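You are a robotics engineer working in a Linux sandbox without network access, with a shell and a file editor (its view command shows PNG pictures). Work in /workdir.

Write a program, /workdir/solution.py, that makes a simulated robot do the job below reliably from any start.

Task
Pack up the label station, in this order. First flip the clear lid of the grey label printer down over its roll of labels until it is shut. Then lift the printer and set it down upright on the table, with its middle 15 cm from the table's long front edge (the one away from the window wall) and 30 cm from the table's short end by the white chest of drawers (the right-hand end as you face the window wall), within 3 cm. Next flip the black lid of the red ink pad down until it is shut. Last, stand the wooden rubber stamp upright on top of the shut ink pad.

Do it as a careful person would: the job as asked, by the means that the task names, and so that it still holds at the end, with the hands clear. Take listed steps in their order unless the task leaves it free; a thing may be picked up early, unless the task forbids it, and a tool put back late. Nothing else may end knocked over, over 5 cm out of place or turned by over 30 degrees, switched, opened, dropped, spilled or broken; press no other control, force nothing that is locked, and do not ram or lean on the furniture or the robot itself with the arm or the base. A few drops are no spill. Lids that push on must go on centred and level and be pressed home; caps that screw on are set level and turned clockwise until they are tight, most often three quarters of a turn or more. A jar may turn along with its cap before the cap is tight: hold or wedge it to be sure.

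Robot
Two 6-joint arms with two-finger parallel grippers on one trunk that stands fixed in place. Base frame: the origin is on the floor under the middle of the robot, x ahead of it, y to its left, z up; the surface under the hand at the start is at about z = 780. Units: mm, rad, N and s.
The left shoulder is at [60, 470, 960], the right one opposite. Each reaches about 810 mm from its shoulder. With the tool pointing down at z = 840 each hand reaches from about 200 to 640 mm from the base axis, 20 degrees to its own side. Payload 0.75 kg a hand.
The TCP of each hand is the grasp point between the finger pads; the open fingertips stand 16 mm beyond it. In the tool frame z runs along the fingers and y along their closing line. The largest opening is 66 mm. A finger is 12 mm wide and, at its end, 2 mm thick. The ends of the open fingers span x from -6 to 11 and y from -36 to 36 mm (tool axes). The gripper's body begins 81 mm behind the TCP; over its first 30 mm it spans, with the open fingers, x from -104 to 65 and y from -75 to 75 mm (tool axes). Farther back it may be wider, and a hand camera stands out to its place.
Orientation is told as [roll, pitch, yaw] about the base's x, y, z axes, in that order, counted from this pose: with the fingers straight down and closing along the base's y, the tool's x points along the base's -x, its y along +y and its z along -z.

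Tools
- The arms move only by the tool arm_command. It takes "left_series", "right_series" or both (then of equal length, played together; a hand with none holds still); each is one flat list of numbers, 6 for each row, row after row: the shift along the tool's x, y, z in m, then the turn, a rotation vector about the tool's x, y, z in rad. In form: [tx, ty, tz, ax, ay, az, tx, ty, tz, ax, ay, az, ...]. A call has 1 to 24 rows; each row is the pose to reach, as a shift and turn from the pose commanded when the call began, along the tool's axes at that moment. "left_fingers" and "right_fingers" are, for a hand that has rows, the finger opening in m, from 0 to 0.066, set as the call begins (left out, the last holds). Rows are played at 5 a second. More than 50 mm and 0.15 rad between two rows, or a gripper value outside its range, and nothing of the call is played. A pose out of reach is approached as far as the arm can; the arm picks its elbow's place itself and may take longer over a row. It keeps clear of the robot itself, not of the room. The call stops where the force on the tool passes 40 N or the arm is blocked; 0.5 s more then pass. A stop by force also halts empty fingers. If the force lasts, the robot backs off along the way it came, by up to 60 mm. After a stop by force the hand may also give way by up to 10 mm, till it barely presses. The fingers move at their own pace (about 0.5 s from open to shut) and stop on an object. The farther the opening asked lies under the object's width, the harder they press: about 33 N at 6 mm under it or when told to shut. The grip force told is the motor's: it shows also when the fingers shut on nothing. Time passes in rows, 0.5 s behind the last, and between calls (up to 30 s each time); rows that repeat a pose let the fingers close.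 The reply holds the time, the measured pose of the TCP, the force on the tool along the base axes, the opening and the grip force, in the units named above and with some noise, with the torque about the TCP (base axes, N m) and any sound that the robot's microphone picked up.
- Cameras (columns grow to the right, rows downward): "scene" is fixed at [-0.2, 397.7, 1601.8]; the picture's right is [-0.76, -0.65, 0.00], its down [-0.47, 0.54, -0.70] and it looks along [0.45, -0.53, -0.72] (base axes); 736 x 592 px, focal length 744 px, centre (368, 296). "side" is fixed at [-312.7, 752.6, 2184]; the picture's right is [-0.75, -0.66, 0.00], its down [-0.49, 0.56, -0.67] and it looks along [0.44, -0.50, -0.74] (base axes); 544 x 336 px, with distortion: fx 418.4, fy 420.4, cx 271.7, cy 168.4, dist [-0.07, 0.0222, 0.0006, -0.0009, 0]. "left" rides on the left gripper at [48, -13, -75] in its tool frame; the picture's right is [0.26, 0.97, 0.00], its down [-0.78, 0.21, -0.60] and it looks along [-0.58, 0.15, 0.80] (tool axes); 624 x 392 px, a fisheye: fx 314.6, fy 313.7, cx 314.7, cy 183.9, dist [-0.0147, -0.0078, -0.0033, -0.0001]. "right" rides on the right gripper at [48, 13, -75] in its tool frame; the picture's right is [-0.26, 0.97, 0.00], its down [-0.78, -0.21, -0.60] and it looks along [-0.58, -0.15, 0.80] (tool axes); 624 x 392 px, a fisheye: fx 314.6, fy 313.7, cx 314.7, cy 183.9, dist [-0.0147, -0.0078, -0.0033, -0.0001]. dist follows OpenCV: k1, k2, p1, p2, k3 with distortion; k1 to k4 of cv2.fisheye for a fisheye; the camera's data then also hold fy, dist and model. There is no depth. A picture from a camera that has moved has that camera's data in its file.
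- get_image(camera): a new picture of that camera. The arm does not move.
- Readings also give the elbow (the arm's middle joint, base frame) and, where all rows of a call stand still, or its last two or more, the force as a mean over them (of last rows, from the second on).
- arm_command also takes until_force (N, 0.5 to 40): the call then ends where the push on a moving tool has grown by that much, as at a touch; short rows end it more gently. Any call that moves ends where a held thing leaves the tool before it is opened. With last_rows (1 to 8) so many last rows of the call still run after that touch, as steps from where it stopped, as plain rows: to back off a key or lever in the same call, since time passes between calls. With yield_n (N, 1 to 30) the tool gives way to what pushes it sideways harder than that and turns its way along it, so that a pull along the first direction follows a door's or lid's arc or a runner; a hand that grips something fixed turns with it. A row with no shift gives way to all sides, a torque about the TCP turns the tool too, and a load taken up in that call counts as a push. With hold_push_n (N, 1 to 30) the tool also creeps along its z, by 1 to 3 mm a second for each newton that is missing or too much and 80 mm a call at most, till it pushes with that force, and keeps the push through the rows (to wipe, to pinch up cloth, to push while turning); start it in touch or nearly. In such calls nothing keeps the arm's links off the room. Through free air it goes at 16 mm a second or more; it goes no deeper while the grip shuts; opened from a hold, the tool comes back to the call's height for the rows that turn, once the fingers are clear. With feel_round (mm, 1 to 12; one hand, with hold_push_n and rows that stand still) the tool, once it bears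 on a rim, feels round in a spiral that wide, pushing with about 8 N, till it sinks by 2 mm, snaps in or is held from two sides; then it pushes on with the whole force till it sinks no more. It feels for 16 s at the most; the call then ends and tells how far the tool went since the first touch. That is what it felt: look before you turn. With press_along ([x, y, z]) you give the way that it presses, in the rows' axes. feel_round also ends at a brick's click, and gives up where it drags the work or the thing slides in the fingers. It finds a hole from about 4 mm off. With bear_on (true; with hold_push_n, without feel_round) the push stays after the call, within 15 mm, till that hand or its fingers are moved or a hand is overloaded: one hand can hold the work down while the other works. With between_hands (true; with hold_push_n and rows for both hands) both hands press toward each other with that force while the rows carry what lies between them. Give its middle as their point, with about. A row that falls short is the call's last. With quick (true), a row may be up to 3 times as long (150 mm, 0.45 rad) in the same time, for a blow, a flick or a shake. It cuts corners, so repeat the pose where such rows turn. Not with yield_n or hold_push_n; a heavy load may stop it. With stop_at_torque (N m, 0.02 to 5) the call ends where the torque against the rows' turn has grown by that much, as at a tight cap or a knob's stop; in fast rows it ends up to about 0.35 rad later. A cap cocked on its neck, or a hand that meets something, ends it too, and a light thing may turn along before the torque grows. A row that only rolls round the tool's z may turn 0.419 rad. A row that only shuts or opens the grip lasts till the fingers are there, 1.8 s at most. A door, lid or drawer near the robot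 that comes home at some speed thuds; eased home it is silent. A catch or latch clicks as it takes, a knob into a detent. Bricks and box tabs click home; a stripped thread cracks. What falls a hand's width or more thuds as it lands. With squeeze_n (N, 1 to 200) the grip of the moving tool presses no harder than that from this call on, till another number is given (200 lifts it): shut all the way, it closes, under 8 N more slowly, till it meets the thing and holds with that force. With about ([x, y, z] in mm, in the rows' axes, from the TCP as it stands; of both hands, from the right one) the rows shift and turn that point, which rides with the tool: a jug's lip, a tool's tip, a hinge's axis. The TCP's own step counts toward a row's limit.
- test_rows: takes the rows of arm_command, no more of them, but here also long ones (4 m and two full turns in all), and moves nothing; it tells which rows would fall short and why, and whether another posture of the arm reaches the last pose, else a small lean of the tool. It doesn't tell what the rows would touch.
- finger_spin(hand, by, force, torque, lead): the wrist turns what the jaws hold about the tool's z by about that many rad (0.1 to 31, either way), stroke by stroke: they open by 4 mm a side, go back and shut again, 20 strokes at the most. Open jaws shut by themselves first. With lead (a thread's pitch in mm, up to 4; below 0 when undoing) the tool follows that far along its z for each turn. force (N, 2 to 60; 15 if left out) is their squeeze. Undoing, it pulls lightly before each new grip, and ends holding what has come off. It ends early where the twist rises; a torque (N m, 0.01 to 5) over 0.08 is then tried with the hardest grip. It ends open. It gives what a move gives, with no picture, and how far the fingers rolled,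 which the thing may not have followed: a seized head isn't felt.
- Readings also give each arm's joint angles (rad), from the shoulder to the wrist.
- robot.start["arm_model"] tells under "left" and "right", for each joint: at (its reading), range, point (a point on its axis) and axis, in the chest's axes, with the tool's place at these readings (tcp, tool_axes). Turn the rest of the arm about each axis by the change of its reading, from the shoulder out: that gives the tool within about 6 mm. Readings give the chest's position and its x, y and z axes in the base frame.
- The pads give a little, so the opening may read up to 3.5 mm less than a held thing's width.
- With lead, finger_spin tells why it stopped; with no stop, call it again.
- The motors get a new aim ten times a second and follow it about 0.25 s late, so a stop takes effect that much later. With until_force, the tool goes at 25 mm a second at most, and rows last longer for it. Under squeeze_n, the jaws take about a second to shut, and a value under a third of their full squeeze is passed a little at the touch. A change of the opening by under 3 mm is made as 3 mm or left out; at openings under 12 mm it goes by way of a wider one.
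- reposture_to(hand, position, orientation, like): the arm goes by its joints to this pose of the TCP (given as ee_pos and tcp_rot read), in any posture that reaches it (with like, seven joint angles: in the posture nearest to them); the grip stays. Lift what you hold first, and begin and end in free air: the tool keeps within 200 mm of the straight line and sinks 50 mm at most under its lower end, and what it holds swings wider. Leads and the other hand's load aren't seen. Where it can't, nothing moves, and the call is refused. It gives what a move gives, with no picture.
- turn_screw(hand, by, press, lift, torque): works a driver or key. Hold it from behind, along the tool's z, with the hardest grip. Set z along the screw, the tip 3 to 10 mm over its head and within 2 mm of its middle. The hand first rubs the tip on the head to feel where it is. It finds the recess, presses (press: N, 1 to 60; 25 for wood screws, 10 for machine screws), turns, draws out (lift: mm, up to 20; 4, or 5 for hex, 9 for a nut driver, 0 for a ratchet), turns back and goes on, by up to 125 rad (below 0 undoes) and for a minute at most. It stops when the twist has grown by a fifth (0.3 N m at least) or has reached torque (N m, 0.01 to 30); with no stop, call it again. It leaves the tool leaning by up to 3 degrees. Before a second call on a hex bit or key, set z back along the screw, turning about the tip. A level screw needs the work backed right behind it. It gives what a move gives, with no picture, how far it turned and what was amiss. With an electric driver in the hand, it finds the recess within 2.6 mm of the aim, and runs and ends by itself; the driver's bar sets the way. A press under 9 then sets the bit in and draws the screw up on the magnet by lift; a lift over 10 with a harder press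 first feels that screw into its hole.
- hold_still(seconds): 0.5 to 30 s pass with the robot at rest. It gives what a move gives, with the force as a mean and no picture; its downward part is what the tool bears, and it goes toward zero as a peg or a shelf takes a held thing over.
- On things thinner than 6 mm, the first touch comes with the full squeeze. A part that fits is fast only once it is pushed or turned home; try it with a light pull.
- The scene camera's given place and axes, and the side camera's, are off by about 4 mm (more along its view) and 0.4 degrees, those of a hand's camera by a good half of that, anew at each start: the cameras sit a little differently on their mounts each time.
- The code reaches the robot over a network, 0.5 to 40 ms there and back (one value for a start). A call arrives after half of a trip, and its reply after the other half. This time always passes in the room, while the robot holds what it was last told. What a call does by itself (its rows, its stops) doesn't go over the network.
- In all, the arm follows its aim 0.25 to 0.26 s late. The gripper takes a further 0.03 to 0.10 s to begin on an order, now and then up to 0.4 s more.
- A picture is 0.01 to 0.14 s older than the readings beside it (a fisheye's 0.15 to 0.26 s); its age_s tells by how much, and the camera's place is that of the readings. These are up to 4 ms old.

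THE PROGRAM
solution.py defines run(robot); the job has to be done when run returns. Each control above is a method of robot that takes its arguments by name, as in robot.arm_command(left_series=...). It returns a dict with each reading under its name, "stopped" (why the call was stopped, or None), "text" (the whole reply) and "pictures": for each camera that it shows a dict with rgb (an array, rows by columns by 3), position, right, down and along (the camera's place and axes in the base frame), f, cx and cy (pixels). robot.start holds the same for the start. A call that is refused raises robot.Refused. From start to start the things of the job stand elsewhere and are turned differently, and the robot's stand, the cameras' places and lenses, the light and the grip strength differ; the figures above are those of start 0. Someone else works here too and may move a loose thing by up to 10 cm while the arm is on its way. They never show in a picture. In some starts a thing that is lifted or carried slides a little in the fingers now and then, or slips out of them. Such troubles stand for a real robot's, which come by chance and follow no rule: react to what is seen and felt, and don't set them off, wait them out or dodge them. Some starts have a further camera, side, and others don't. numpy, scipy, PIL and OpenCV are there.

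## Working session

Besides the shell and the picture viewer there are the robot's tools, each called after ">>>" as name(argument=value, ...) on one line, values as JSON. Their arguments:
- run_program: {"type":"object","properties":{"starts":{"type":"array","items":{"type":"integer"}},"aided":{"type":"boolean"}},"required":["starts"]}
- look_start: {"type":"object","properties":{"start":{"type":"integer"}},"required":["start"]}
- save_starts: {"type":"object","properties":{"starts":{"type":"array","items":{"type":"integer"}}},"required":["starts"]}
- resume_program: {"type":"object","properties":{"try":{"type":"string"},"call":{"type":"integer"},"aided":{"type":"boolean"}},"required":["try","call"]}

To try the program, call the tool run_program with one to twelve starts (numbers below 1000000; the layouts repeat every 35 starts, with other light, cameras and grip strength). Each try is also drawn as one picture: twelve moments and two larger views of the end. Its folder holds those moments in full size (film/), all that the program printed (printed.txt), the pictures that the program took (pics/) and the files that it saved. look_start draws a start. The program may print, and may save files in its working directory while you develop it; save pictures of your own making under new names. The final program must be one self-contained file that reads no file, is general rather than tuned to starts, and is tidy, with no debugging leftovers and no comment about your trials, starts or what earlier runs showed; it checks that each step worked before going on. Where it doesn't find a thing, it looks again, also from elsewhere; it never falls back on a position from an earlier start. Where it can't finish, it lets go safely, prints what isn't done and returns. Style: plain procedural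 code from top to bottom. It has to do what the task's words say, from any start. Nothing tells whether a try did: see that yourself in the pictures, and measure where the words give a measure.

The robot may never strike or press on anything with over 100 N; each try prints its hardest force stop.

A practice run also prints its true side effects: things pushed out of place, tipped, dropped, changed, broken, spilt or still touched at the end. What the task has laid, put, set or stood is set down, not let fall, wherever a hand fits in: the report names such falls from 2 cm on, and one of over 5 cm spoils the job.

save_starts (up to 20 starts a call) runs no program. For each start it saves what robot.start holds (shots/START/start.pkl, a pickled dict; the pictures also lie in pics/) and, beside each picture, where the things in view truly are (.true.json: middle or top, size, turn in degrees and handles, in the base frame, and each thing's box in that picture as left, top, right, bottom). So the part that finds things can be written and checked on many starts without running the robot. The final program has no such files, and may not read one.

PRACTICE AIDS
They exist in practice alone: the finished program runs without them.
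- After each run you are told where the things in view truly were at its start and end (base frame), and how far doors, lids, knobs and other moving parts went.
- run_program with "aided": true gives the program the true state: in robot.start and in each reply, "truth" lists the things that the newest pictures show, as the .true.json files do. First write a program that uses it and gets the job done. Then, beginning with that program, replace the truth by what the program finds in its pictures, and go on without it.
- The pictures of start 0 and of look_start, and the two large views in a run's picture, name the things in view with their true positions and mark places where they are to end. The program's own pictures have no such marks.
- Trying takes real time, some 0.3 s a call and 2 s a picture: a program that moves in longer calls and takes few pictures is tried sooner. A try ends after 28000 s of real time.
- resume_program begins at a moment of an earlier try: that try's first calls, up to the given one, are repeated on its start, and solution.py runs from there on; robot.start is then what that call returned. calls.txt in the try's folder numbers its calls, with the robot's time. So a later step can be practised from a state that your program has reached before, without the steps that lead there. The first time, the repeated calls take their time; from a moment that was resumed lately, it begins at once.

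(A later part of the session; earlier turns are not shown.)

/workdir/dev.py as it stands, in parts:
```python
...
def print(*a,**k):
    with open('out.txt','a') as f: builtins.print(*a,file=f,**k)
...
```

>>> run_program(starts=[7000,7003,7005,7008,7011,7014,7017,7020,7023,7026,7029,7032])

```text
start 7000: the program ran to its end; ended at 118 s after 68 calls; force stops 0; side effects: none; picture: runs/119_start7000/film.png
truly, at the start (base frame, mm): printer lid middle [517.0, -136.0, 890.0], turned to 105.0 degrees (shut 0.0, open 105.0); label printer middle [369.0, -136.0, 820.0], turned -90.0 degrees; sorting table top [706.0, 257.0, 780.0], turned -90.0 degrees; ink pad lid middle [421.0, 45.0, 822.0], turned to 100.3 degrees (shut 0.0, open 178.0); rubber stamp middle [492.0, 267.0, 819.0], turned 118.0 degrees; ink pad middle [389.0, 82.0, 787.0], turned -139.0 degrees; printer power switch middle [320.0, -96.0, 859.0], turned to -12.0 degrees (shut -12.0, open 12.0); print key middle [321.0, -176.0, 858.0], slid to -0.0 (shut 0.0, open 3.0); printer lid latch middle [356.0, -181.0, 864.0], slid to -0.0 (shut 0.0, open 6.0); label roll middle [413.0, -136.0, 828.0], turned 0.0 degrees
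truly, at the end (base frame, mm): printer lid middle [482.0, -262.0, 868.0], turned to 0.3 degrees (shut 0.0, open 105.0); label printer middle [427.0, -262.0, 820.0], turned -89.0 degrees; sorting table top [706.0, 257.0, 780.0], turned -90.0 degrees; ink pad lid middle [390.0, 81.0, 794.0], turned to -0.0 degrees (shut 0.0, open 178.0); rubber stamp middle [392.0, 84.0, 835.0], turned 93.0 degrees; ink pad middle [389.0, 82.0, 787.0], turned -139.0 degrees; print key middle [380.0, -303.0, 858.0], slid to -0.0 (shut 0.0, open 3.0); printer lid latch middle [415.0, -308.0, 864.0], slid to -0.0 (shut 0.0, open 6.0); printer power switch middle [378.0, -223.0, 859.0], turned to -12.0 degrees (shut -12.0, open 12.0); label roll middle [488.0, -262.0, 828.0], turned -179.0 degrees
truly, parts that move: printer lid turns from 0 (shut) to 105 (open) degrees: 105 at the start, -0 to 105 on the way, 0.3 at the end; ink pad lid turns from 0 (shut) to 178 (open) degrees: 100.3 at the start, -0 to 100.3 on the way, -0 at the end; printer power switch turns from -12 (shut) to 12 (open) degrees: -12 at the start, -12 to -12 on the way, -12 at the end; print key slides from 0 (shut) to 3 (open) mm: -0 at the start, -0 to -0 on the way, -0 at the end; printer lid latch slides from 0 (shut) to 6 (open) mm: -0 at the start, -0 to 3.5 on the way, -0 at the end; parcel scale tare button slides from 0 (shut) to 2 (open) mm: -0 at the start, -0 to -0 on the way, -0 at the end
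The label station is packed up.

start 7003: the program ran to its end; ended at 156 s after 92 calls; force stops 0; side effects: none; picture: runs/119_start7003/film.png
truly, at the start (base frame, mm): printer lid middle [550.0, -68.0, 890.0], turned to 105.0 degrees (shut 0.0, open 105.0); label printer middle [402.0, -68.0, 820.0], turned -90.0 degrees; sorting table top [706.0, 308.0, 780.0], turned -90.0 degrees; ink pad lid middle [382.0, 201.0, 822.0], turned to 100.3 degrees (shut 0.0, open 178.0); rubber stamp middle [427.0, 405.0, 819.0], turned 173.0 degrees; ink pad middle [353.0, 162.0, 787.0], turned -36.0 degrees; printer power switch middle [353.0, -28.0, 859.0], turned to -12.0 degrees (shut -12.0, open 12.0); label roll middle [446.0, -68.0, 828.0], turned 0.0 degrees; print key middle [354.0, -108.0, 858.0], slid to -0.0 (shut 0.0, open 3.0); printer lid latch middle [389.0, -113.0, 864.0], slid to -0.0 (shut 0.0, open 6.0); mailing bag middle [665.0, 291.0, 793.0], turned -164.0 degrees
truly, at the end (base frame, mm): printer lid middle [482.0, -206.0, 868.0], turned to 0.3 degrees (shut 0.0, open 105.0); label printer middle [427.0, -205.0, 820.0], turned -90.0 degrees; sorting table top [706.0, 308.0, 780.0], turned -90.0 degrees; ink pad lid middle [354.0, 162.0, 794.0], turned to -0.0 degrees (shut 0.0, open 178.0); rubber stamp middle [356.0, 161.0, 835.0], turned 136.0 degrees; ink pad middle [353.0, 161.0, 787.0], turned -36.0 degrees; print key middle [379.0, -245.0, 858.0], slid to -0.0 (shut 0.0, open 3.0); printer lid latch middle [414.0, -250.0, 864.0], slid to -0.0 (shut 0.0, open 6.0); printer power switch middle [379.0, -165.0, 859.0], turned to -12.0 degrees (shut -12.0, open 12.0); label roll middle [488.0, -204.0, 828.0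], turned 180.0 degrees
truly, parts that move: printer lid turns from 0 (shut) to 105 (open) degrees: 105 at the start, -0 to 105 on the way, 0.3 at the end; ink pad lid turns from 0 (shut) to 178 (open) degrees: 100.3 at the start, -0 to 100.3 on the way, -0 at the end; printer power switch turns from -12 (shut) to 12 (open) degrees: -12 at the start, -12 to -12 on the way, -12 at the end; print key slides from 0 (shut) to 3 (open) mm: -0 at the start, -0 to -0 on the way, -0 at the end; printer lid latch slides from 0 (shut) to 6 (open) mm: -0 at the start, -0 to 2 on the way, -0 at the end; parcel scale tare button slides from 0 (shut) to 2 (open) mm: -0 at the start, -0 to -0 on the way, -0 at the end; clear key slides from 0 (shut) to 3 (open) mm: -0 at the start, -0 to -0 on the way, -0 at the end
The label station is packed up.

start 7005: the program ran to its end; ended at 157 s after 92 calls; force stops 0; side effects: none; picture: runs/119_start7005/film.png
truly, at the start (base frame, mm): printer lid middle [500.0, -8.0, 890.0], turned to 105.0 degrees (shut 0.0, open 105.0); label printer middle [352.0, -8.0, 820.0], turned -90.0 degrees; sorting table top [656.0, 308.0, 780.0], turned -90.0 degrees; ink pad lid middle [253.0, 228.0, 822.0], turned to 100.3 degrees (shut 0.0, open 178.0); rubber stamp middle [286.0, 300.0, 819.0], turned -102.0 degrees; ink pad middle [276.0, 185.0, 787.0], turned 28.0 degrees; printer power switch middle [303.0, 32.0, 859.0], turned to -12.0 degrees (shut -12.0, open 12.0); label roll middle [396.0, -8.0, 828.0], turned 0.0 degrees; printer lid latch middle [339.0, -53.0, 864.0], slid to -0.0 (shut 0.0, open 6.0); print key middle [304.0, -48.0, 858.0], slid to -0.0 (shut 0.0, open 3.0); mailing bag middle [615.0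, 291.0, 793.0], turned -164.0 degrees
truly, at the end (base frame, mm): printer lid middle [437.0, -204.0, 868.0], turned to 0.2 degrees (shut 0.0, open 105.0); label printer middle [382.0, -205.0, 820.0], turned -89.0 degrees; sorting table top [656.0, 308.0, 780.0], turned -90.0 degrees; ink pad lid middle [276.0, 185.0, 794.0], turned to -0.0 degrees (shut 0.0, open 178.0); rubber stamp middle [280.0, 189.0, 835.0], turned -118.0 degrees; ink pad middle [276.0, 185.0, 787.0], turned 28.0 degrees; printer lid latch middle [370.0, -250.0, 864.0], slid to -0.0 (shut 0.0, open 6.0); print key middle [334.0, -245.0, 858.0], slid to -0.0 (shut 0.0, open 3.0); printer power switch middle [333.0, -165.0, 859.0], turned to -12.0 degrees (shut -12.0, open 12.0); label roll middle [437.0, -202.0, 828.0], turned -179.0 degrees; mailing bag middle [647.0, 525.0, 795.0], turned -70.0 degrees; mailing bag middle [615.0, 291.0, 793.0], turned -164.0 degrees; delivery card middle [580.0, -210.0, 780.0], turned -90.0 degrees
truly, parts that move: printer lid turns from 0 (shut) to 105 (open) degrees: 105 at the start, -0 to 105 on the way, 0.2 at the end; ink pad lid turns from 0 (shut) to 178 (open) degrees: 100.3 at the start, -0 to 100.3 on the way, -0 at the end; printer power switch turns from -12 (shut) to 12 (open) degrees: -12 at the start, -12 to -12 on the way, -12 at the end; printer lid latch slides from 0 (shut) to 6 (open) mm: -0 at the start, -0 to 3.3 on the way, -0 at the end; print key slides from 0 (shut) to 3 (open) mm: -0 at the start, -0 to -0 on the way, -0 at the end; parcel scale tare button slides from 0 (shut) to 2 (open) mm: -0 at the start, -0 to -0 on the way, -0 at the end
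The label station is packed up.

start 7008: the program ran to its end; ended at 133 s after 84 calls; force stops 0; side effects: none; picture: runs/119_start7008/film.png
truly, at the start (base frame, mm): printer lid middle [578.0, -139.0, 890.0], turned to 105.0 degrees (shut 0.0, open 105.0); label printer middle [430.0, -139.0, 820.0], turned -90.0 degrees; sorting table top [706.0, 307.0, 780.0], turned -90.0 degrees; ink pad lid middle [476.0, 179.0, 822.0], turned to 100.3 degrees (shut 0.0, open 178.0); rubber stamp middle [318.0, 245.0, 819.0], turned -43.0 degrees; ink pad middle [438.0, 209.0, 787.0], turned -128.0 degrees; printer power switch middle [381.0, -99.0, 859.0], turned to -12.0 degrees (shut -12.0, open 12.0); print key middle [382.0, -179.0, 858.0], slid to -0.0 (shut 0.0, open 3.0); printer lid latch middle [417.0, -184.0, 864.0], slid to -0.0 (shut 0.0, open 6.0); label roll middle [474.0, -139.0, 828.0], turned 0.0 degrees
truly, at the end (base frame, mm): printer lid middle [484.0, -202.0, 868.0], turned to 0.2 degrees (shut 0.0, open 105.0); label printer middle [429.0, -202.0, 820.0], turned -90.0 degrees; ink pad lid middle [439.0, 208.0, 794.0], turned to -0.0 degrees (shut 0.0, open 178.0); rubber stamp middle [436.0, 208.0, 835.0], turned -37.0 degrees; ink pad middle [438.0, 208.0, 787.0], turned -128.0 degrees; print key middle [382.0, -242.0, 858.0], slid to -0.0 (shut 0.0, open 3.0); printer lid latch middle [417.0, -247.0, 864.0], slid to -0.0 (shut 0.0, open 6.0); printer power switch middle [381.0, -162.0, 859.0], turned to -12.0 degrees (shut -12.0, open 12.0); label roll middle [473.0, -202.0, 828.0], turned 0.0 degrees
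truly, parts that move: printer lid turns from 0 (shut) to 105 (open) degrees: 105 at the start, -0 to 105 on the way, 0.2 at the end; ink pad lid turns from 0 (shut) to 178 (open) degrees: 100.3 at the start, -0 to 100.3 on the way, -0 at the end; printer power switch turns from -12 (shut) to 12 (open) degrees: -12 at the start, -12 to -12 on the way, -12 at the end; print key slides from 0 (shut) to 3 (open) mm: -0 at the start, -0 to -0 on the way, -0 at the end; printer lid latch slides from 0 (shut) to 6 (open) mm: -0 at the start, -0 to 1.8 on the way, -0 at the end; parcel scale tare button slides from 0 (shut) to 2 (open) mm: -0 at the start, -0 to -0 on the way, -0 at the end; clear key slides from 0 (shut) to 3 (open) mm: -0 at the start, -0 to -0 on the way, -0 at the end
The label station is packed up.

start 7011: the program ran to its end; ended at 163 s after 97 calls; force stops 0; side effects: none; picture: runs/119_start7011/film.png
truly, at the start (base frame, mm): printer lid middle [464.0, -26.0, 890.0], turned to 105.0 degrees (shut 0.0, open 105.0); label printer middle [316.0, -26.0, 820.0], turned -90.0 degrees; sorting table top [656.0, 257.0, 780.0], turned -90.0 degrees; ink pad lid middle [320.0, 79.0, 822.0], turned to 100.3 degrees (shut 0.0, open 178.0); rubber stamp middle [287.0, 280.0, 819.0], turned 30.0 degrees; ink pad middle [295.0, 120.0, 787.0], turned -148.0 degrees; printer power switch middle [267.0, 14.0, 859.0], turned to -12.0 degrees (shut -12.0, open 12.0); printer lid latch middle [303.0, -71.0, 864.0], slid to -0.0 (shut 0.0, open 6.0); print key middle [268.0, -66.0, 858.0], slid to -0.0 (shut 0.0, open 3.0); label roll middle [360.0, -26.0, 828.0], turned 0.0 degrees
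truly, at the end (base frame, mm): printer lid middle [438.0, -250.0, 868.0], turned to 0.1 degrees (shut 0.0, open 105.0); label printer middle [383.0, -251.0, 820.0], turned -89.0 degrees; sorting table top [656.0, 257.0, 780.0], turned -90.0 degrees; ink pad lid middle [295.0, 119.0, 794.0], turned to -0.0 degrees (shut 0.0, open 178.0); rubber stamp middle [298.0, 119.0, 835.0], turned 13.0 degrees; ink pad middle [295.0, 120.0, 787.0], turned -148.0 degrees; printer lid latch middle [371.0, -297.0, 864.0], slid to -0.0 (shut 0.0, open 6.0); print key middle [336.0, -292.0, 858.0], slid to -0.0 (shut 0.0, open 3.0); printer power switch middle [334.0, -212.0, 859.0], turned to -12.0 degrees (shut -12.0, open 12.0); label roll middle [438.0, -247.0, 828.0], turned -179.0 degrees; mailing bag middle [647.0, 475.0, 795.0], turned -70.0 degrees; delivery card middle [580.0, -260.0, 780.0], turned -90.0 degrees
truly, parts that move: printer lid turns from 0 (shut) to 105 (open) degrees: 105 at the start, -0 to 105 on the way, 0.1 at the end; ink pad lid turns from 0 (shut) to 178 (open) degrees: 100.3 at the start, -0 to 100.3 on the way, -0 at the end; printer power switch turns from -12 (shut) to 12 (open) degrees: -12 at the start, -12 to -12 on the way, -12 at the end; printer lid latch slides from 0 (shut) to 6 (open) mm: -0 at the start, -0 to 0.1 on the way, -0 at the end; print key slides from 0 (shut) to 3 (open) mm: -0 at the start, -0 to -0 on the way, -0 at the end; parcel scale tare button slides from 0 (shut) to 2 (open) mm: -0 at the start, -0 to -0 on the way, -0 at the end
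The label station is packed up.

start 7014: the program ran to its end; ended at 165 s after 102 calls; force stops 0; side effects: none; picture: runs/119_start7014/film.png
truly, at the start (base frame, mm): printer lid middle [573.0, -140.0, 890.0], turned to 105.0 degrees (shut 0.0, open 105.0); label printer middle [425.0, -140.0, 820.0], turned -90.0 degrees; sorting table top [656.0, 208.0, 780.0], turned -90.0 degrees; ink pad lid middle [470.0, 72.0, 822.0], turned to 100.3 degrees (shut 0.0, open 178.0); rubber stamp middle [356.0, 304.0, 819.0], turned 111.0 degrees; ink pad middle [429.0, 97.0, 787.0], turned -120.0 degrees; printer lid latch middle [412.0, -185.0, 864.0], slid to -0.0 (shut 0.0, open 6.0); print key middle [377.0, -180.0, 858.0], slid to -0.0 (shut 0.0, open 3.0); printer power switch middle [376.0, -100.0, 859.0], turned to -12.0 degrees (shut -12.0, open 12.0); label roll middle [469.0, -140.0, 828.0], turned 0.0 degrees; parcel scale tare button middle [605.0, -151.0, 809.0], slid to -0.0 (shut 0.0, open 2.0); delivery card middle [580.0, -310.0, 780.0], turned -90.0 degrees
truly, at the end (base frame, mm): printer lid middle [430.0, -309.0, 868.0], turned to -0.0 degrees (shut 0.0, open 105.0); label printer middle [375.0, -309.0, 820.0], turned -89.0 degrees; sorting table top [656.0, 208.0, 780.0], turned -90.0 degrees; ink pad lid middle [429.0, 96.0, 794.0], turned to -0.0 degrees (shut 0.0, open 178.0); rubber stamp middle [430.0, 95.0, 835.0], turned 94.0 degrees; ink pad middle [429.0, 96.0, 787.0], turned -121.0 degrees; printer lid latch middle [363.0, -355.0, 864.0], slid to -0.0 (shut 0.0, open 6.0); print key middle [327.0, -350.0, 858.0], slid to -0.0 (shut 0.0, open 3.0); printer power switch middle [326.0, -270.0,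 859.0], turned to -12.0 degrees (shut -12.0, open 12.0); label roll middle [436.0, -306.0, 828.0], turned -179.0 degrees; delivery card middle [580.0, -310.0, 780.0], turned -90.0 degrees; mailing bag middle [647.0, 425.0, 795.0], turned -70.0 degrees
truly, parts that move: printer lid turns from 0 (shut) to 105 (open) degrees: 105 at the start, -0 to 105 on the way, -0 at the end; ink pad lid turns from 0 (shut) to 178 (open) degrees: 100.3 at the start, -0 to 100.3 on the way, -0 at the end; printer lid latch slides from 0 (shut) to 6 (open) mm: -0 at the start, -0 to 0.7 on the way, -0 at the end; print key slides from 0 (shut) to 3 (open) mm: -0 at the start, -0 to -0 on the way, -0 at the end; printer power switch turns from -12 (shut) to 12 (open) degrees: -12 at the start, -12 to -12 on the way, -12 at the end; parcel scale tare button slides from 0 (shut) to 2 (open) mm: -0 at the start, -0 to -0 on the way, -0 at the end; clear key slides from 0 (shut) to 3 (open) mm: -0 at the start, -0 to -0 on the way, -0 at the end; booking dial turns from -45 (shut) to 45 (open) degrees: 45 at the start, 45 to 45 on the way, 45 at the end
The label station is packed up.

start 7017: the program ran to its end; ended at 165 s after 98 calls; force stops 0; side effects: none; picture: runs/119_start7017/film.png
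truly, at the start (base frame, mm): printer lid middle [580.0, -120.0, 890.0], turned to 105.0 degrees (shut 0.0, open 105.0); label printer middle [432.0, -120.0, 820.0], turned -90.0 degrees; sorting table top [706.0, 258.0, 780.0], turned -90.0 degrees; ink pad lid middle [422.0, 128.0, 822.0], turned to 100.3 degrees (shut 0.0, open 178.0); rubber stamp middle [400.0, 367.0, 819.0], turned 68.0 degrees; ink pad middle [392.0, 90.0, 787.0], turned -38.0 degrees; printer power switch middle [383.0, -80.0, 859.0], turned to -12.0 degrees (shut -12.0, open 12.0); print key middle [384.0, -160.0, 858.0], slid to -0.0 (shut 0.0, open 3.0); printer lid latch middle [419.0, -165.0, 864.0], slid to -0.0 (shut 0.0, open 6.0); label roll middle [476.0, -120.0, 828.0], turned 0.0 degrees
truly, at the end (base frame, mm): printer lid middle [479.0, -251.0, 868.0], turned to 0.2 degrees (shut 0.0, open 105.0); label printer middle [424.0, -251.0, 820.0], turned -90.0 degrees; sorting table top [706.0, 258.0, 780.0], turned -90.0 degrees; ink pad lid middle [393.0, 91.0, 794.0], turned to -0.0 degrees (shut 0.0, open 178.0); rubber stamp middle [395.0, 88.0, 835.0], turned 36.0 degrees; ink pad middle [392.0, 90.0, 787.0], turned -38.0 degrees; print key middle [377.0, -292.0, 858.0], slid to -0.0 (shut 0.0, open 3.0); printer lid latch middle [412.0, -297.0, 864.0], slid to -0.0 (shut 0.0, open 6.0); printer power switch middle [376.0, -212.0, 859.0], turned to -12.0 degrees (shut -12.0, open 12.0); label roll middle [468.0, -248.0, 828.0], turned 0.0 degrees; delivery card middle [630.0, -260.0, 780.0], turned -90.0 degrees
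truly, parts that move: printer lid turns from 0 (shut) to 105 (open) degrees: 105 at the start, -0 to 105 on the way, 0.2 at the end; ink pad lid turns from 0 (shut) to 178 (open) degrees: 100.3 at the start, -0 to 100.3 on the way, -0 at the end; printer power switch turns from -12 (shut) to 12 (open) degrees: -12 at the start, -12 to -12 on the way, -12 at the end; print key slides from 0 (shut) to 3 (open) mm: -0 at the start, -0 to -0 on the way, -0 at the end; printer lid latch slides from 0 (shut) to 6 (open) mm: -0 at the start, -0 to 3.7 on the way, -0 at the end; parcel scale tare button slides from 0 (shut) to 2 (open) mm: -0 at the start, -0 to -0 on the way, -0 at the end; clear key slides from 0 (shut) to 3 (open) mm: -0 at the start, -0 to -0 on the way, -0 at the end; booking dial turns from -45 (shut) to 45 (open) degrees: 45 at the start, 45 to 45 on the way, 45 at the end
The label station is packed up.

start 7020: the program ran to its end; ended at 161 s after 95 calls; force stops 0; side effects: none; picture: runs/119_start7020/film.png
truly, at the start (base frame, mm): printer lid middle [578.0, -128.0, 890.0], turned to 105.0 degrees (shut 0.0, open 105.0); label printer middle [430.0, -128.0, 820.0], turned -90.0 degrees; sorting table top [756.0, 207.0, 780.0], turned -90.0 degrees; ink pad lid middle [429.0, 178.0, 822.0], turned to 100.3 degrees (shut 0.0, open 178.0); rubber stamp middle [464.0, 333.0, 819.0], turned 74.0 degrees; ink pad middle [477.0, 187.0, 787.0], turned 101.0 degrees; printer power switch middle [381.0, -88.0, 859.0], turned to -12.0 degrees (shut -12.0, open 12.0); print key middle [382.0, -168.0, 858.0], slid to -0.0 (shut 0.0, open 3.0); printer lid latch middle [417.0, -173.0, 864.0], slid to -0.0 (shut 0.0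, open 6.0); label roll middle [474.0, -128.0, 828.0], turned 0.0 degrees
truly, at the end (base frame, mm): printer lid middle [532.0, -305.0, 868.0], turned to -0.0 degrees (shut 0.0, open 105.0); label printer middle [477.0, -305.0, 820.0], turned -90.0 degrees; sorting table top [756.0, 207.0, 780.0], turned -90.0 degrees; ink pad lid middle [476.0, 186.0, 794.0], turned to -0.0 degrees (shut 0.0, open 178.0); rubber stamp middle [478.0, 184.0, 835.0], turned 60.0 degrees; ink pad middle [477.0, 187.0, 787.0], turned 101.0 degrees; print key middle [429.0, -345.0, 858.0], slid to -0.0 (shut 0.0, open 3.0); printer lid latch middle [464.0, -350.0, 864.0], slid to -0.0 (shut 0.0, open 6.0); printer power switch middle [428.0, -265.0, 859.0], turned to -12.0 degrees (shut -12.0, open 12.0); label roll middle [521.0, -303.0, 828.0], turned 0.0 degrees
truly, parts that move: printer lid turns from 0 (shut) to 105 (open) degrees: 105 at the start, -0 to 105 on the way, -0 at the end; ink pad lid turns from 0 (shut) to 178 (open) degrees: 100.3 at the start, -0 to 100.3 on the way, -0 at the end; printer power switch turns from -12 (shut) to 12 (open) degrees: -12 at the start, -12 to -12 on the way, -12 at the end; print key slides from 0 (shut) to 3 (open) mm: -0 at the start, -0 to -0 on the way, -0 at the end; printer lid latch slides from 0 (shut) to 6 (open) mm: -0 at the start, -0 to 2.1 on the way, -0 at the end; parcel scale tare button slides from 0 (shut) to 2 (open) mm: -0 at the start, -0 to -0 on the way, -0 at the end
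The label station is packed up.

start 7023: the program ran to its end; ended at 167 s after 103 calls; force stops 0; side effects: none; picture: runs/119_start7023/film.png
truly, at the start (base frame, mm): printer lid middle [580.0, -172.0, 890.0], turned to 105.0 degrees (shut 0.0, open 105.0); label printer middle [432.0, -172.0, 820.0], turned -90.0 degrees; sorting table top [706.0, 207.0, 780.0], turned -90.0 degrees; ink pad lid middle [485.0, 78.0, 822.0], turned to 100.3 degrees (shut 0.0, open 178.0); rubber stamp middle [460.0, 239.0, 819.0], turned 94.0 degrees; ink pad middle [440.0, 58.0, 787.0], turned -67.0 degrees; print key middle [384.0, -212.0, 858.0], slid to -0.0 (shut 0.0, open 3.0); printer lid latch middle [419.0, -217.0, 864.0], slid to -0.0 (shut 0.0, open 6.0); printer power switch middle [383.0, -132.0, 859.0], turned to -12.0 degrees (shut -12.0, open 12.0); label roll middle [476.0, -172.0, 828.0], turned 0.0 degrees; delivery card middle [630.0, -310.0, 780.0], turned -90.0 degrees; parcel scale tare button middle [655.0, -151.0, 809.0], slid to -0.0 (shut 0.0, open 2.0)
truly, at the end (base frame, mm): printer lid middle [483.0, -305.0, 868.0], turned to -0.0 degrees (shut 0.0, open 105.0); label printer middle [429.0, -305.0, 820.0], turned -90.0 degrees; sorting table top [706.0, 207.0, 780.0], turned -90.0 degrees; ink pad lid middle [441.0, 59.0, 794.0], turned to -0.0 degrees (shut 0.0, open 178.0); rubber stamp middle [439.0, 55.0, 835.0], turned 77.0 degrees; ink pad middle [441.0, 58.0, 787.0], turned -67.0 degrees; print key middle [381.0, -345.0, 858.0], slid to -0.0 (shut 0.0, open 3.0); printer lid latch middle [416.0, -350.0, 864.0], slid to -0.0 (shut 0.0, open 6.0); printer power switch middle [380.0, -265.0, 859.0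], turned to -12.0 degrees (shut -12.0, open 12.0); label roll middle [487.0, -302.0, 828.0], turned -180.0 degrees; delivery card middle [630.0, -310.0, 780.0], turned -90.0 degrees
truly, parts that move: printer lid turns from 0 (shut) to 105 (open) degrees: 105 at the start, -0 to 105 on the way, -0 at the end; ink pad lid turns from 0 (shut) to 178 (open) degrees: 100.3 at the start, -0 to 100.3 on the way, -0 at the end; print key slides from 0 (shut) to 3 (open) mm: -0 at the start, -0 to -0 on the way, -0 at the end; printer lid latch slides from 0 (shut) to 6 (open) mm: -0 at the start, -0 to 0.5 on the way, -0 at the end; printer power switch turns from -12 (shut) to 12 (open) degrees: -12 at the start, -12 to -12 on the way, -12 at the end; parcel scale tare button slides from 0 (shut) to 2 (open) mm: -0 at the start, -0 to -0 on the way, -0 at the end; clear key slides from 0 (shut) to 3 (open) mm: -0 at the start, -0 to -0 on the way, -0 at the end; booking dial turns from -45 (shut) to 45 (open) degrees: 45 at the start, 45 to 45 on the way, 45 at the end
The label station is packed up.

start 7026: the program ran to its end; ended at 162 s after 96 calls; force stops 0; side effects: none; picture: runs/119_start7026/film.png
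truly, at the start (base frame, mm): printer lid middle [576.0, -110.0, 890.0], turned to 105.0 degrees (shut 0.0, open 105.0); label printer middle [428.0, -110.0, 820.0], turned -90.0 degrees; sorting table top [706.0, 207.0, 780.0], turned -90.0 degrees; ink pad lid middle [364.0, 61.0, 822.0], turned to 100.3 degrees (shut 0.0, open 178.0); rubber stamp middle [498.0, 246.0, 819.0], turned -159.0 degrees; ink pad middle [368.0, 109.0, 787.0], turned 175.0 degrees; print key middle [380.0, -150.0, 858.0], slid to -0.0 (shut 0.0, open 3.0); printer lid latch middle [415.0, -155.0, 864.0], slid to -0.0 (shut 0.0, open 6.0); printer power switch middle [379.0, -70.0, 859.0], turned to -12.0 degrees (shut -12.0, open 12.0); label roll middle [472.0, -110.0, 828.0], turned 0.0 degrees
truly, at the end (base frame, mm): printer lid middle [486.0, -302.0, 868.0], turned to 0.3 degrees (shut 0.0, open 105.0); label printer middle [431.0, -302.0, 820.0], turned -90.0 degrees; sorting table top [706.0, 207.0, 780.0], turned -90.0 degrees; ink pad lid middle [368.0, 108.0, 794.0], turned to -0.0 degrees (shut 0.0, open 178.0); rubber stamp middle [379.0, 108.0, 835.0], turned 179.0 degrees; ink pad middle [368.0, 109.0, 787.0], turned 175.0 degrees; print key middle [383.0, -342.0, 858.0], slid to -0.0 (shut 0.0, open 3.0); printer lid latch middle [418.0, -347.0, 864.0], slid to -0.0 (shut 0.0, open 6.0); printer power switch middle [382.0, -262.0, 859.0], turned to -12.0 degrees (shut -12.0, open 12.0); label roll middle [475.0, -299.0, 828.0], turned 0.0 degrees; delivery card middle [630.0, -310.0, 780.0], turned -90.0 degrees
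truly, parts that move: printer lid turns from 0 (shut) to 105 (open) degrees: 105 at the start, -0 to 105 on the way, 0.3 at the end; ink pad lid turns from 0 (shut) to 178 (open) degrees: 100.3 at the start, -0 to 100.3 on the way, -0 at the end; print key slides from 0 (shut) to 3 (open) mm: -0 at the start, -0 to -0 on the way, -0 at the end; printer lid latch slides from 0 (shut) to 6 (open) mm: -0 at the start, -0 to 0.4 on the way, -0 at the end; printer power switch turns from -12 (shut) to 12 (open) degrees: -12 at the start, -12 to -12 on the way, -12 at the end; parcel scale tare button slides from 0 (shut) to 2 (open) mm: -0 at the start, -0 to -0 on the way, -0 at the end; booking dial turns from -45 (shut) to 45 (open) degrees: 45 at the start, 45 to 45 on the way, 45 at the end
The label station is packed up.

start 7029: the program ran to its end; ended at 163 s after 95 calls; force stops 0; side effects: none; picture: runs/119_start7029/film.png
truly, at the start (base frame, mm): printer lid middle [613.0, -67.0, 890.0], turned to 105.0 degrees (shut 0.0, open 105.0); label printer middle [465.0, -67.0, 820.0], turned -90.0 degrees; sorting table top [706.0, 307.0, 780.0], turned -90.0 degrees; ink pad lid middle [447.0, 117.0, 822.0], turned to 100.3 degrees (shut 0.0, open 178.0); rubber stamp middle [329.0, 327.0, 819.0], turned -41.0 degrees; ink pad middle [460.0, 164.0, 787.0], turned 164.0 degrees; printer power switch middle [416.0, -27.0, 859.0], turned to -12.0 degrees (shut -12.0, open 12.0); print key middle [417.0, -107.0, 858.0], slid to -0.0 (shut 0.0, open 3.0); printer lid latch middle [452.0, -112.0, 864.0], slid to -0.0 (shut 0.0, open 6.0); label roll middle [509.0, -67.0, 828.0], turned 0.0 degrees
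truly, at the end (base frame, mm): printer lid middle [473.0, -205.0, 868.0], turned to 0.3 degrees (shut 0.0, open 105.0); label printer middle [418.0, -207.0, 820.0], turned -88.0 degrees; sorting table top [706.0, 307.0, 780.0], turned -90.0 degrees; ink pad lid middle [460.0, 163.0, 794.0], turned to -0.0 degrees (shut 0.0, open 178.0); rubber stamp middle [462.0, 163.0, 835.0], turned -50.0 degrees; ink pad middle [460.0, 164.0, 787.0], turned 164.0 degrees; print key middle [371.0, -249.0, 858.0], slid to -0.0 (shut 0.0, open 3.0); printer lid latch middle [407.0, -253.0, 864.0], slid to -0.0 (shut 0.0, open 6.0); printer power switch middle [368.0, -169.0, 859.0], turned to -12.0 degrees (shut -12.0, open 12.0); label roll middle [479.0, -202.0, 828.0], turned -178.0 degrees
truly, parts that move: printer lid turns from 0 (shut) to 105 (open) degrees: 105 at the start, -0 to 105 on the way, 0.3 at the end; ink pad lid turns from 0 (shut) to 178 (open) degrees: 100.3 at the start, -0 to 100.3 on the way, -0 at the end; printer power switch turns from -12 (shut) to 12 (open) degrees: -12 at the start, -12 to -12 on the way, -12 at the end; print key slides from 0 (shut) to 3 (open) mm: -0 at the start, -0 to -0 on the way, -0 at the end; printer lid latch slides from 0 (shut) to 6 (open) mm: -0 at the start, -0 to 1 on the way, -0 at the end; parcel scale tare button slides from 0 (shut) to 2 (open) mm: -0 at the start, -0 to -0 on the way, -0 at the end; clear key slides from 0 (shut) to 3 (open) mm: -0 at the start, -0 to -0 on the way, -0 at the end; booking dial turns from -45 (shut) to 45 (open) degrees: 45 at the start, 45 to 45 on the way, 45 at the end
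The label station is packed up.

start 7032: the program ran to its end; ended at 157 s after 91 calls; force stops 0; side effects: none; picture: runs/119_start7032/film.png
truly, at the start (base frame, mm): printer lid middle [531.0, -87.0, 890.0], turned to 105.0 degrees (shut 0.0, open 105.0); label printer middle [383.0, -87.0, 820.0], turned -90.0 degrees; sorting table top [706.0, 208.0, 780.0], turned -90.0 degrees; ink pad lid middle [432.0, 166.0, 822.0], turned to 100.3 degrees (shut 0.0, open 178.0); rubber stamp middle [386.0, 233.0, 819.0], turned 163.0 degrees; ink pad middle [442.0, 118.0, 787.0], turned 12.0 degrees; printer power switch middle [334.0, -47.0, 859.0], turned to -12.0 degrees (shut -12.0, open 12.0); print key middle [335.0, -127.0, 858.0], slid to -0.0 (shut 0.0, open 3.0); printer lid latch middle [370.0, -132.0, 864.0], slid to -0.0 (shut 0.0, open 6.0); label roll middle [427.0, -87.0, 828.0], turned 0.0 degrees
truly, at the end (base frame, mm): printer lid middle [488.0, -303.0, 868.0], turned to 0.3 degrees (shut 0.0, open 105.0); label printer middle [433.0, -303.0, 820.0], turned -89.0 degrees; sorting table top [706.0, 208.0, 780.0], turned -90.0 degrees; ink pad lid middle [442.0, 119.0, 794.0], turned to -0.0 degrees (shut 0.0, open 178.0); rubber stamp middle [444.0, 122.0, 835.0], turned 157.0 degrees; ink pad middle [442.0, 118.0, 787.0], turned 12.0 degrees; print key middle [386.0, -344.0, 858.0], slid to -0.0 (shut 0.0, open 3.0); printer lid latch middle [421.0, -349.0, 864.0], slid to -0.0 (shut 0.0, open 6.0); printer power switch middle [384.0, -264.0, 859.0], turned to -12.0 degrees (shut -12.0, open 12.0); label roll middle [491.0, -301.0, 828.0], turned -179.0 degrees; delivery card middle [630.0, -310.0, 780.0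], turned -90.0 degrees
truly, parts that move: printer lid turns from 0 (shut) to 105 (open) degrees: 105 at the start, -0 to 105 on the way, 0.3 at the end; ink pad lid turns from 0 (shut) to 178 (open) degrees: 100.3 at the start, -0 to 100.3 on the way, -0 at the end; printer power switch turns from -12 (shut) to 12 (open) degrees: -12 at the start, -12 to -12 on the way, -12 at the end; print key slides from 0 (shut) to 3 (open) mm: -0 at the start, -0 to -0 on the way, -0 at the end; printer lid latch slides from 0 (shut) to 6 (open) mm: -0 at the start, -0 to 2.3 on the way, -0 at the end; parcel scale tare button slides from 0 (shut) to 2 (open) mm: -0 at the start, -0 to -0 on the way, -0 at the end; booking dial turns from -45 (shut) to 45 (open) degrees: 45 at the start, 45 to 45 on the way, 45 at the end
The label station is packed up.
```

```bash
cd /workdir && md5sum solution.py final.py && wc -l solution.py && ls runs | tail -15 && ls runs/119_start7026
```

```text
92882cf470c544d98fd9dfbd6a8e99b9  solution.py
92882cf470c544d98fd9dfbd6a8e99b9  final.py
1197 solution.py
116_start6028
117_start6028
118_start6028
119_start7000
119_start7003
119_start7005
119_start7008
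119_start7011
119_start7014
119_start7017
119_start7020
119_start7023
119_start7026
119_start7029
119_start7032
calls.txt
film
film.png
pics
printed.txt
solution.py
```

View /workdir/runs/119_start7026/film.png

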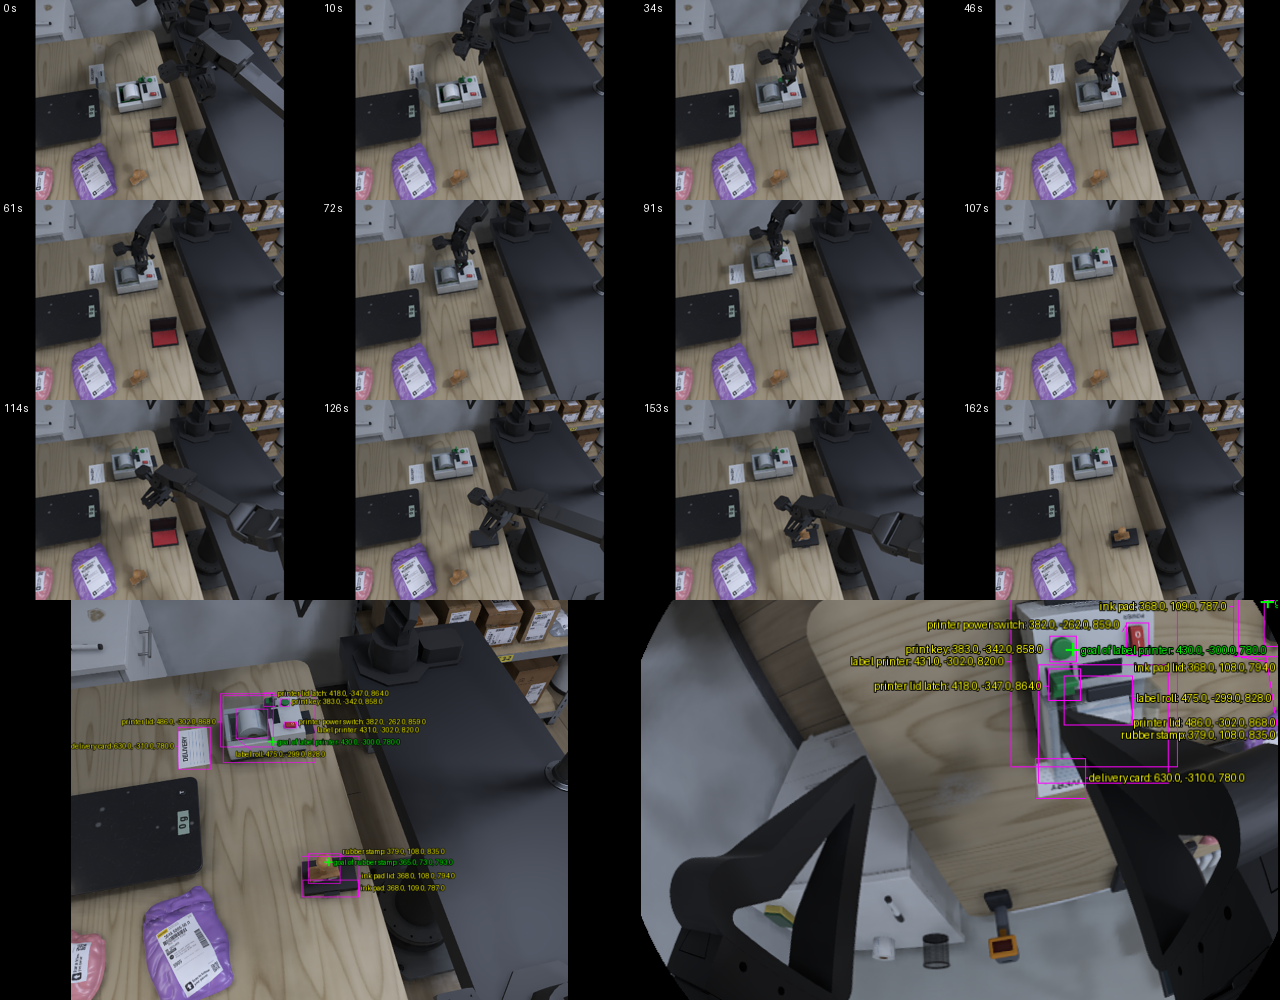

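```bash
cd /workdir && md5sum solution.py runs/119_start*/solution.py | awk '{print $1}' | sort | uniq -c && python3 -c "import ast;ast.parse(open('solution.py').read());print('parses')" && grep -nE "open\(|truth|imwrite|imread|pickle|np\.load|np\.save" solution.py; head -20 solution.py; for d in runs/119_start*; do echo "$d: $(tail -1 $d/printed.txt)"; done
```

```text
     13 92882cf470c544d98fd9dfbd6a8e99b9
parses
"""Pack up the label station: shut the printer's lid, carry the printer to its place,
shut the ink pad's lid and stand the stamp on it. Lengths are in mm."""

import numpy as np
import cv2
from scipy.spatial.transform import Rotation

HANDS = ('left', 'right')
TABLE_Z = 780.0
UP = np.array([0.0, 0.0, 1.0])
LEVEL = np.array([1.0, 1.0, 0.0])
STATE = {}


class Unfinished(Exception):
    """A step cannot be completed."""


# ---------------------------------------------------------------- geometry
# A pose or frame is a pair (point, axes) in the base frame; a hand's point is between its fingertips.
runs/119_start7000: The label station is packed up.
runs/119_start7003: The label station is packed up.
runs/119_start7005: The label station is packed up.
runs/119_start7008: The label station is packed up.
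runs/119_start7011: The label station is packed up.
runs/119_start7014: The label station is packed up.
runs/119_start7017: The label station is packed up.
runs/119_start7020: The label station is packed up.
runs/119_start7023: The label station is packed up.
runs/119_start7026: The label station is packed up.
runs/119_start7029: The label station is packed up.
runs/119_start7032: The label station is packed up.
```

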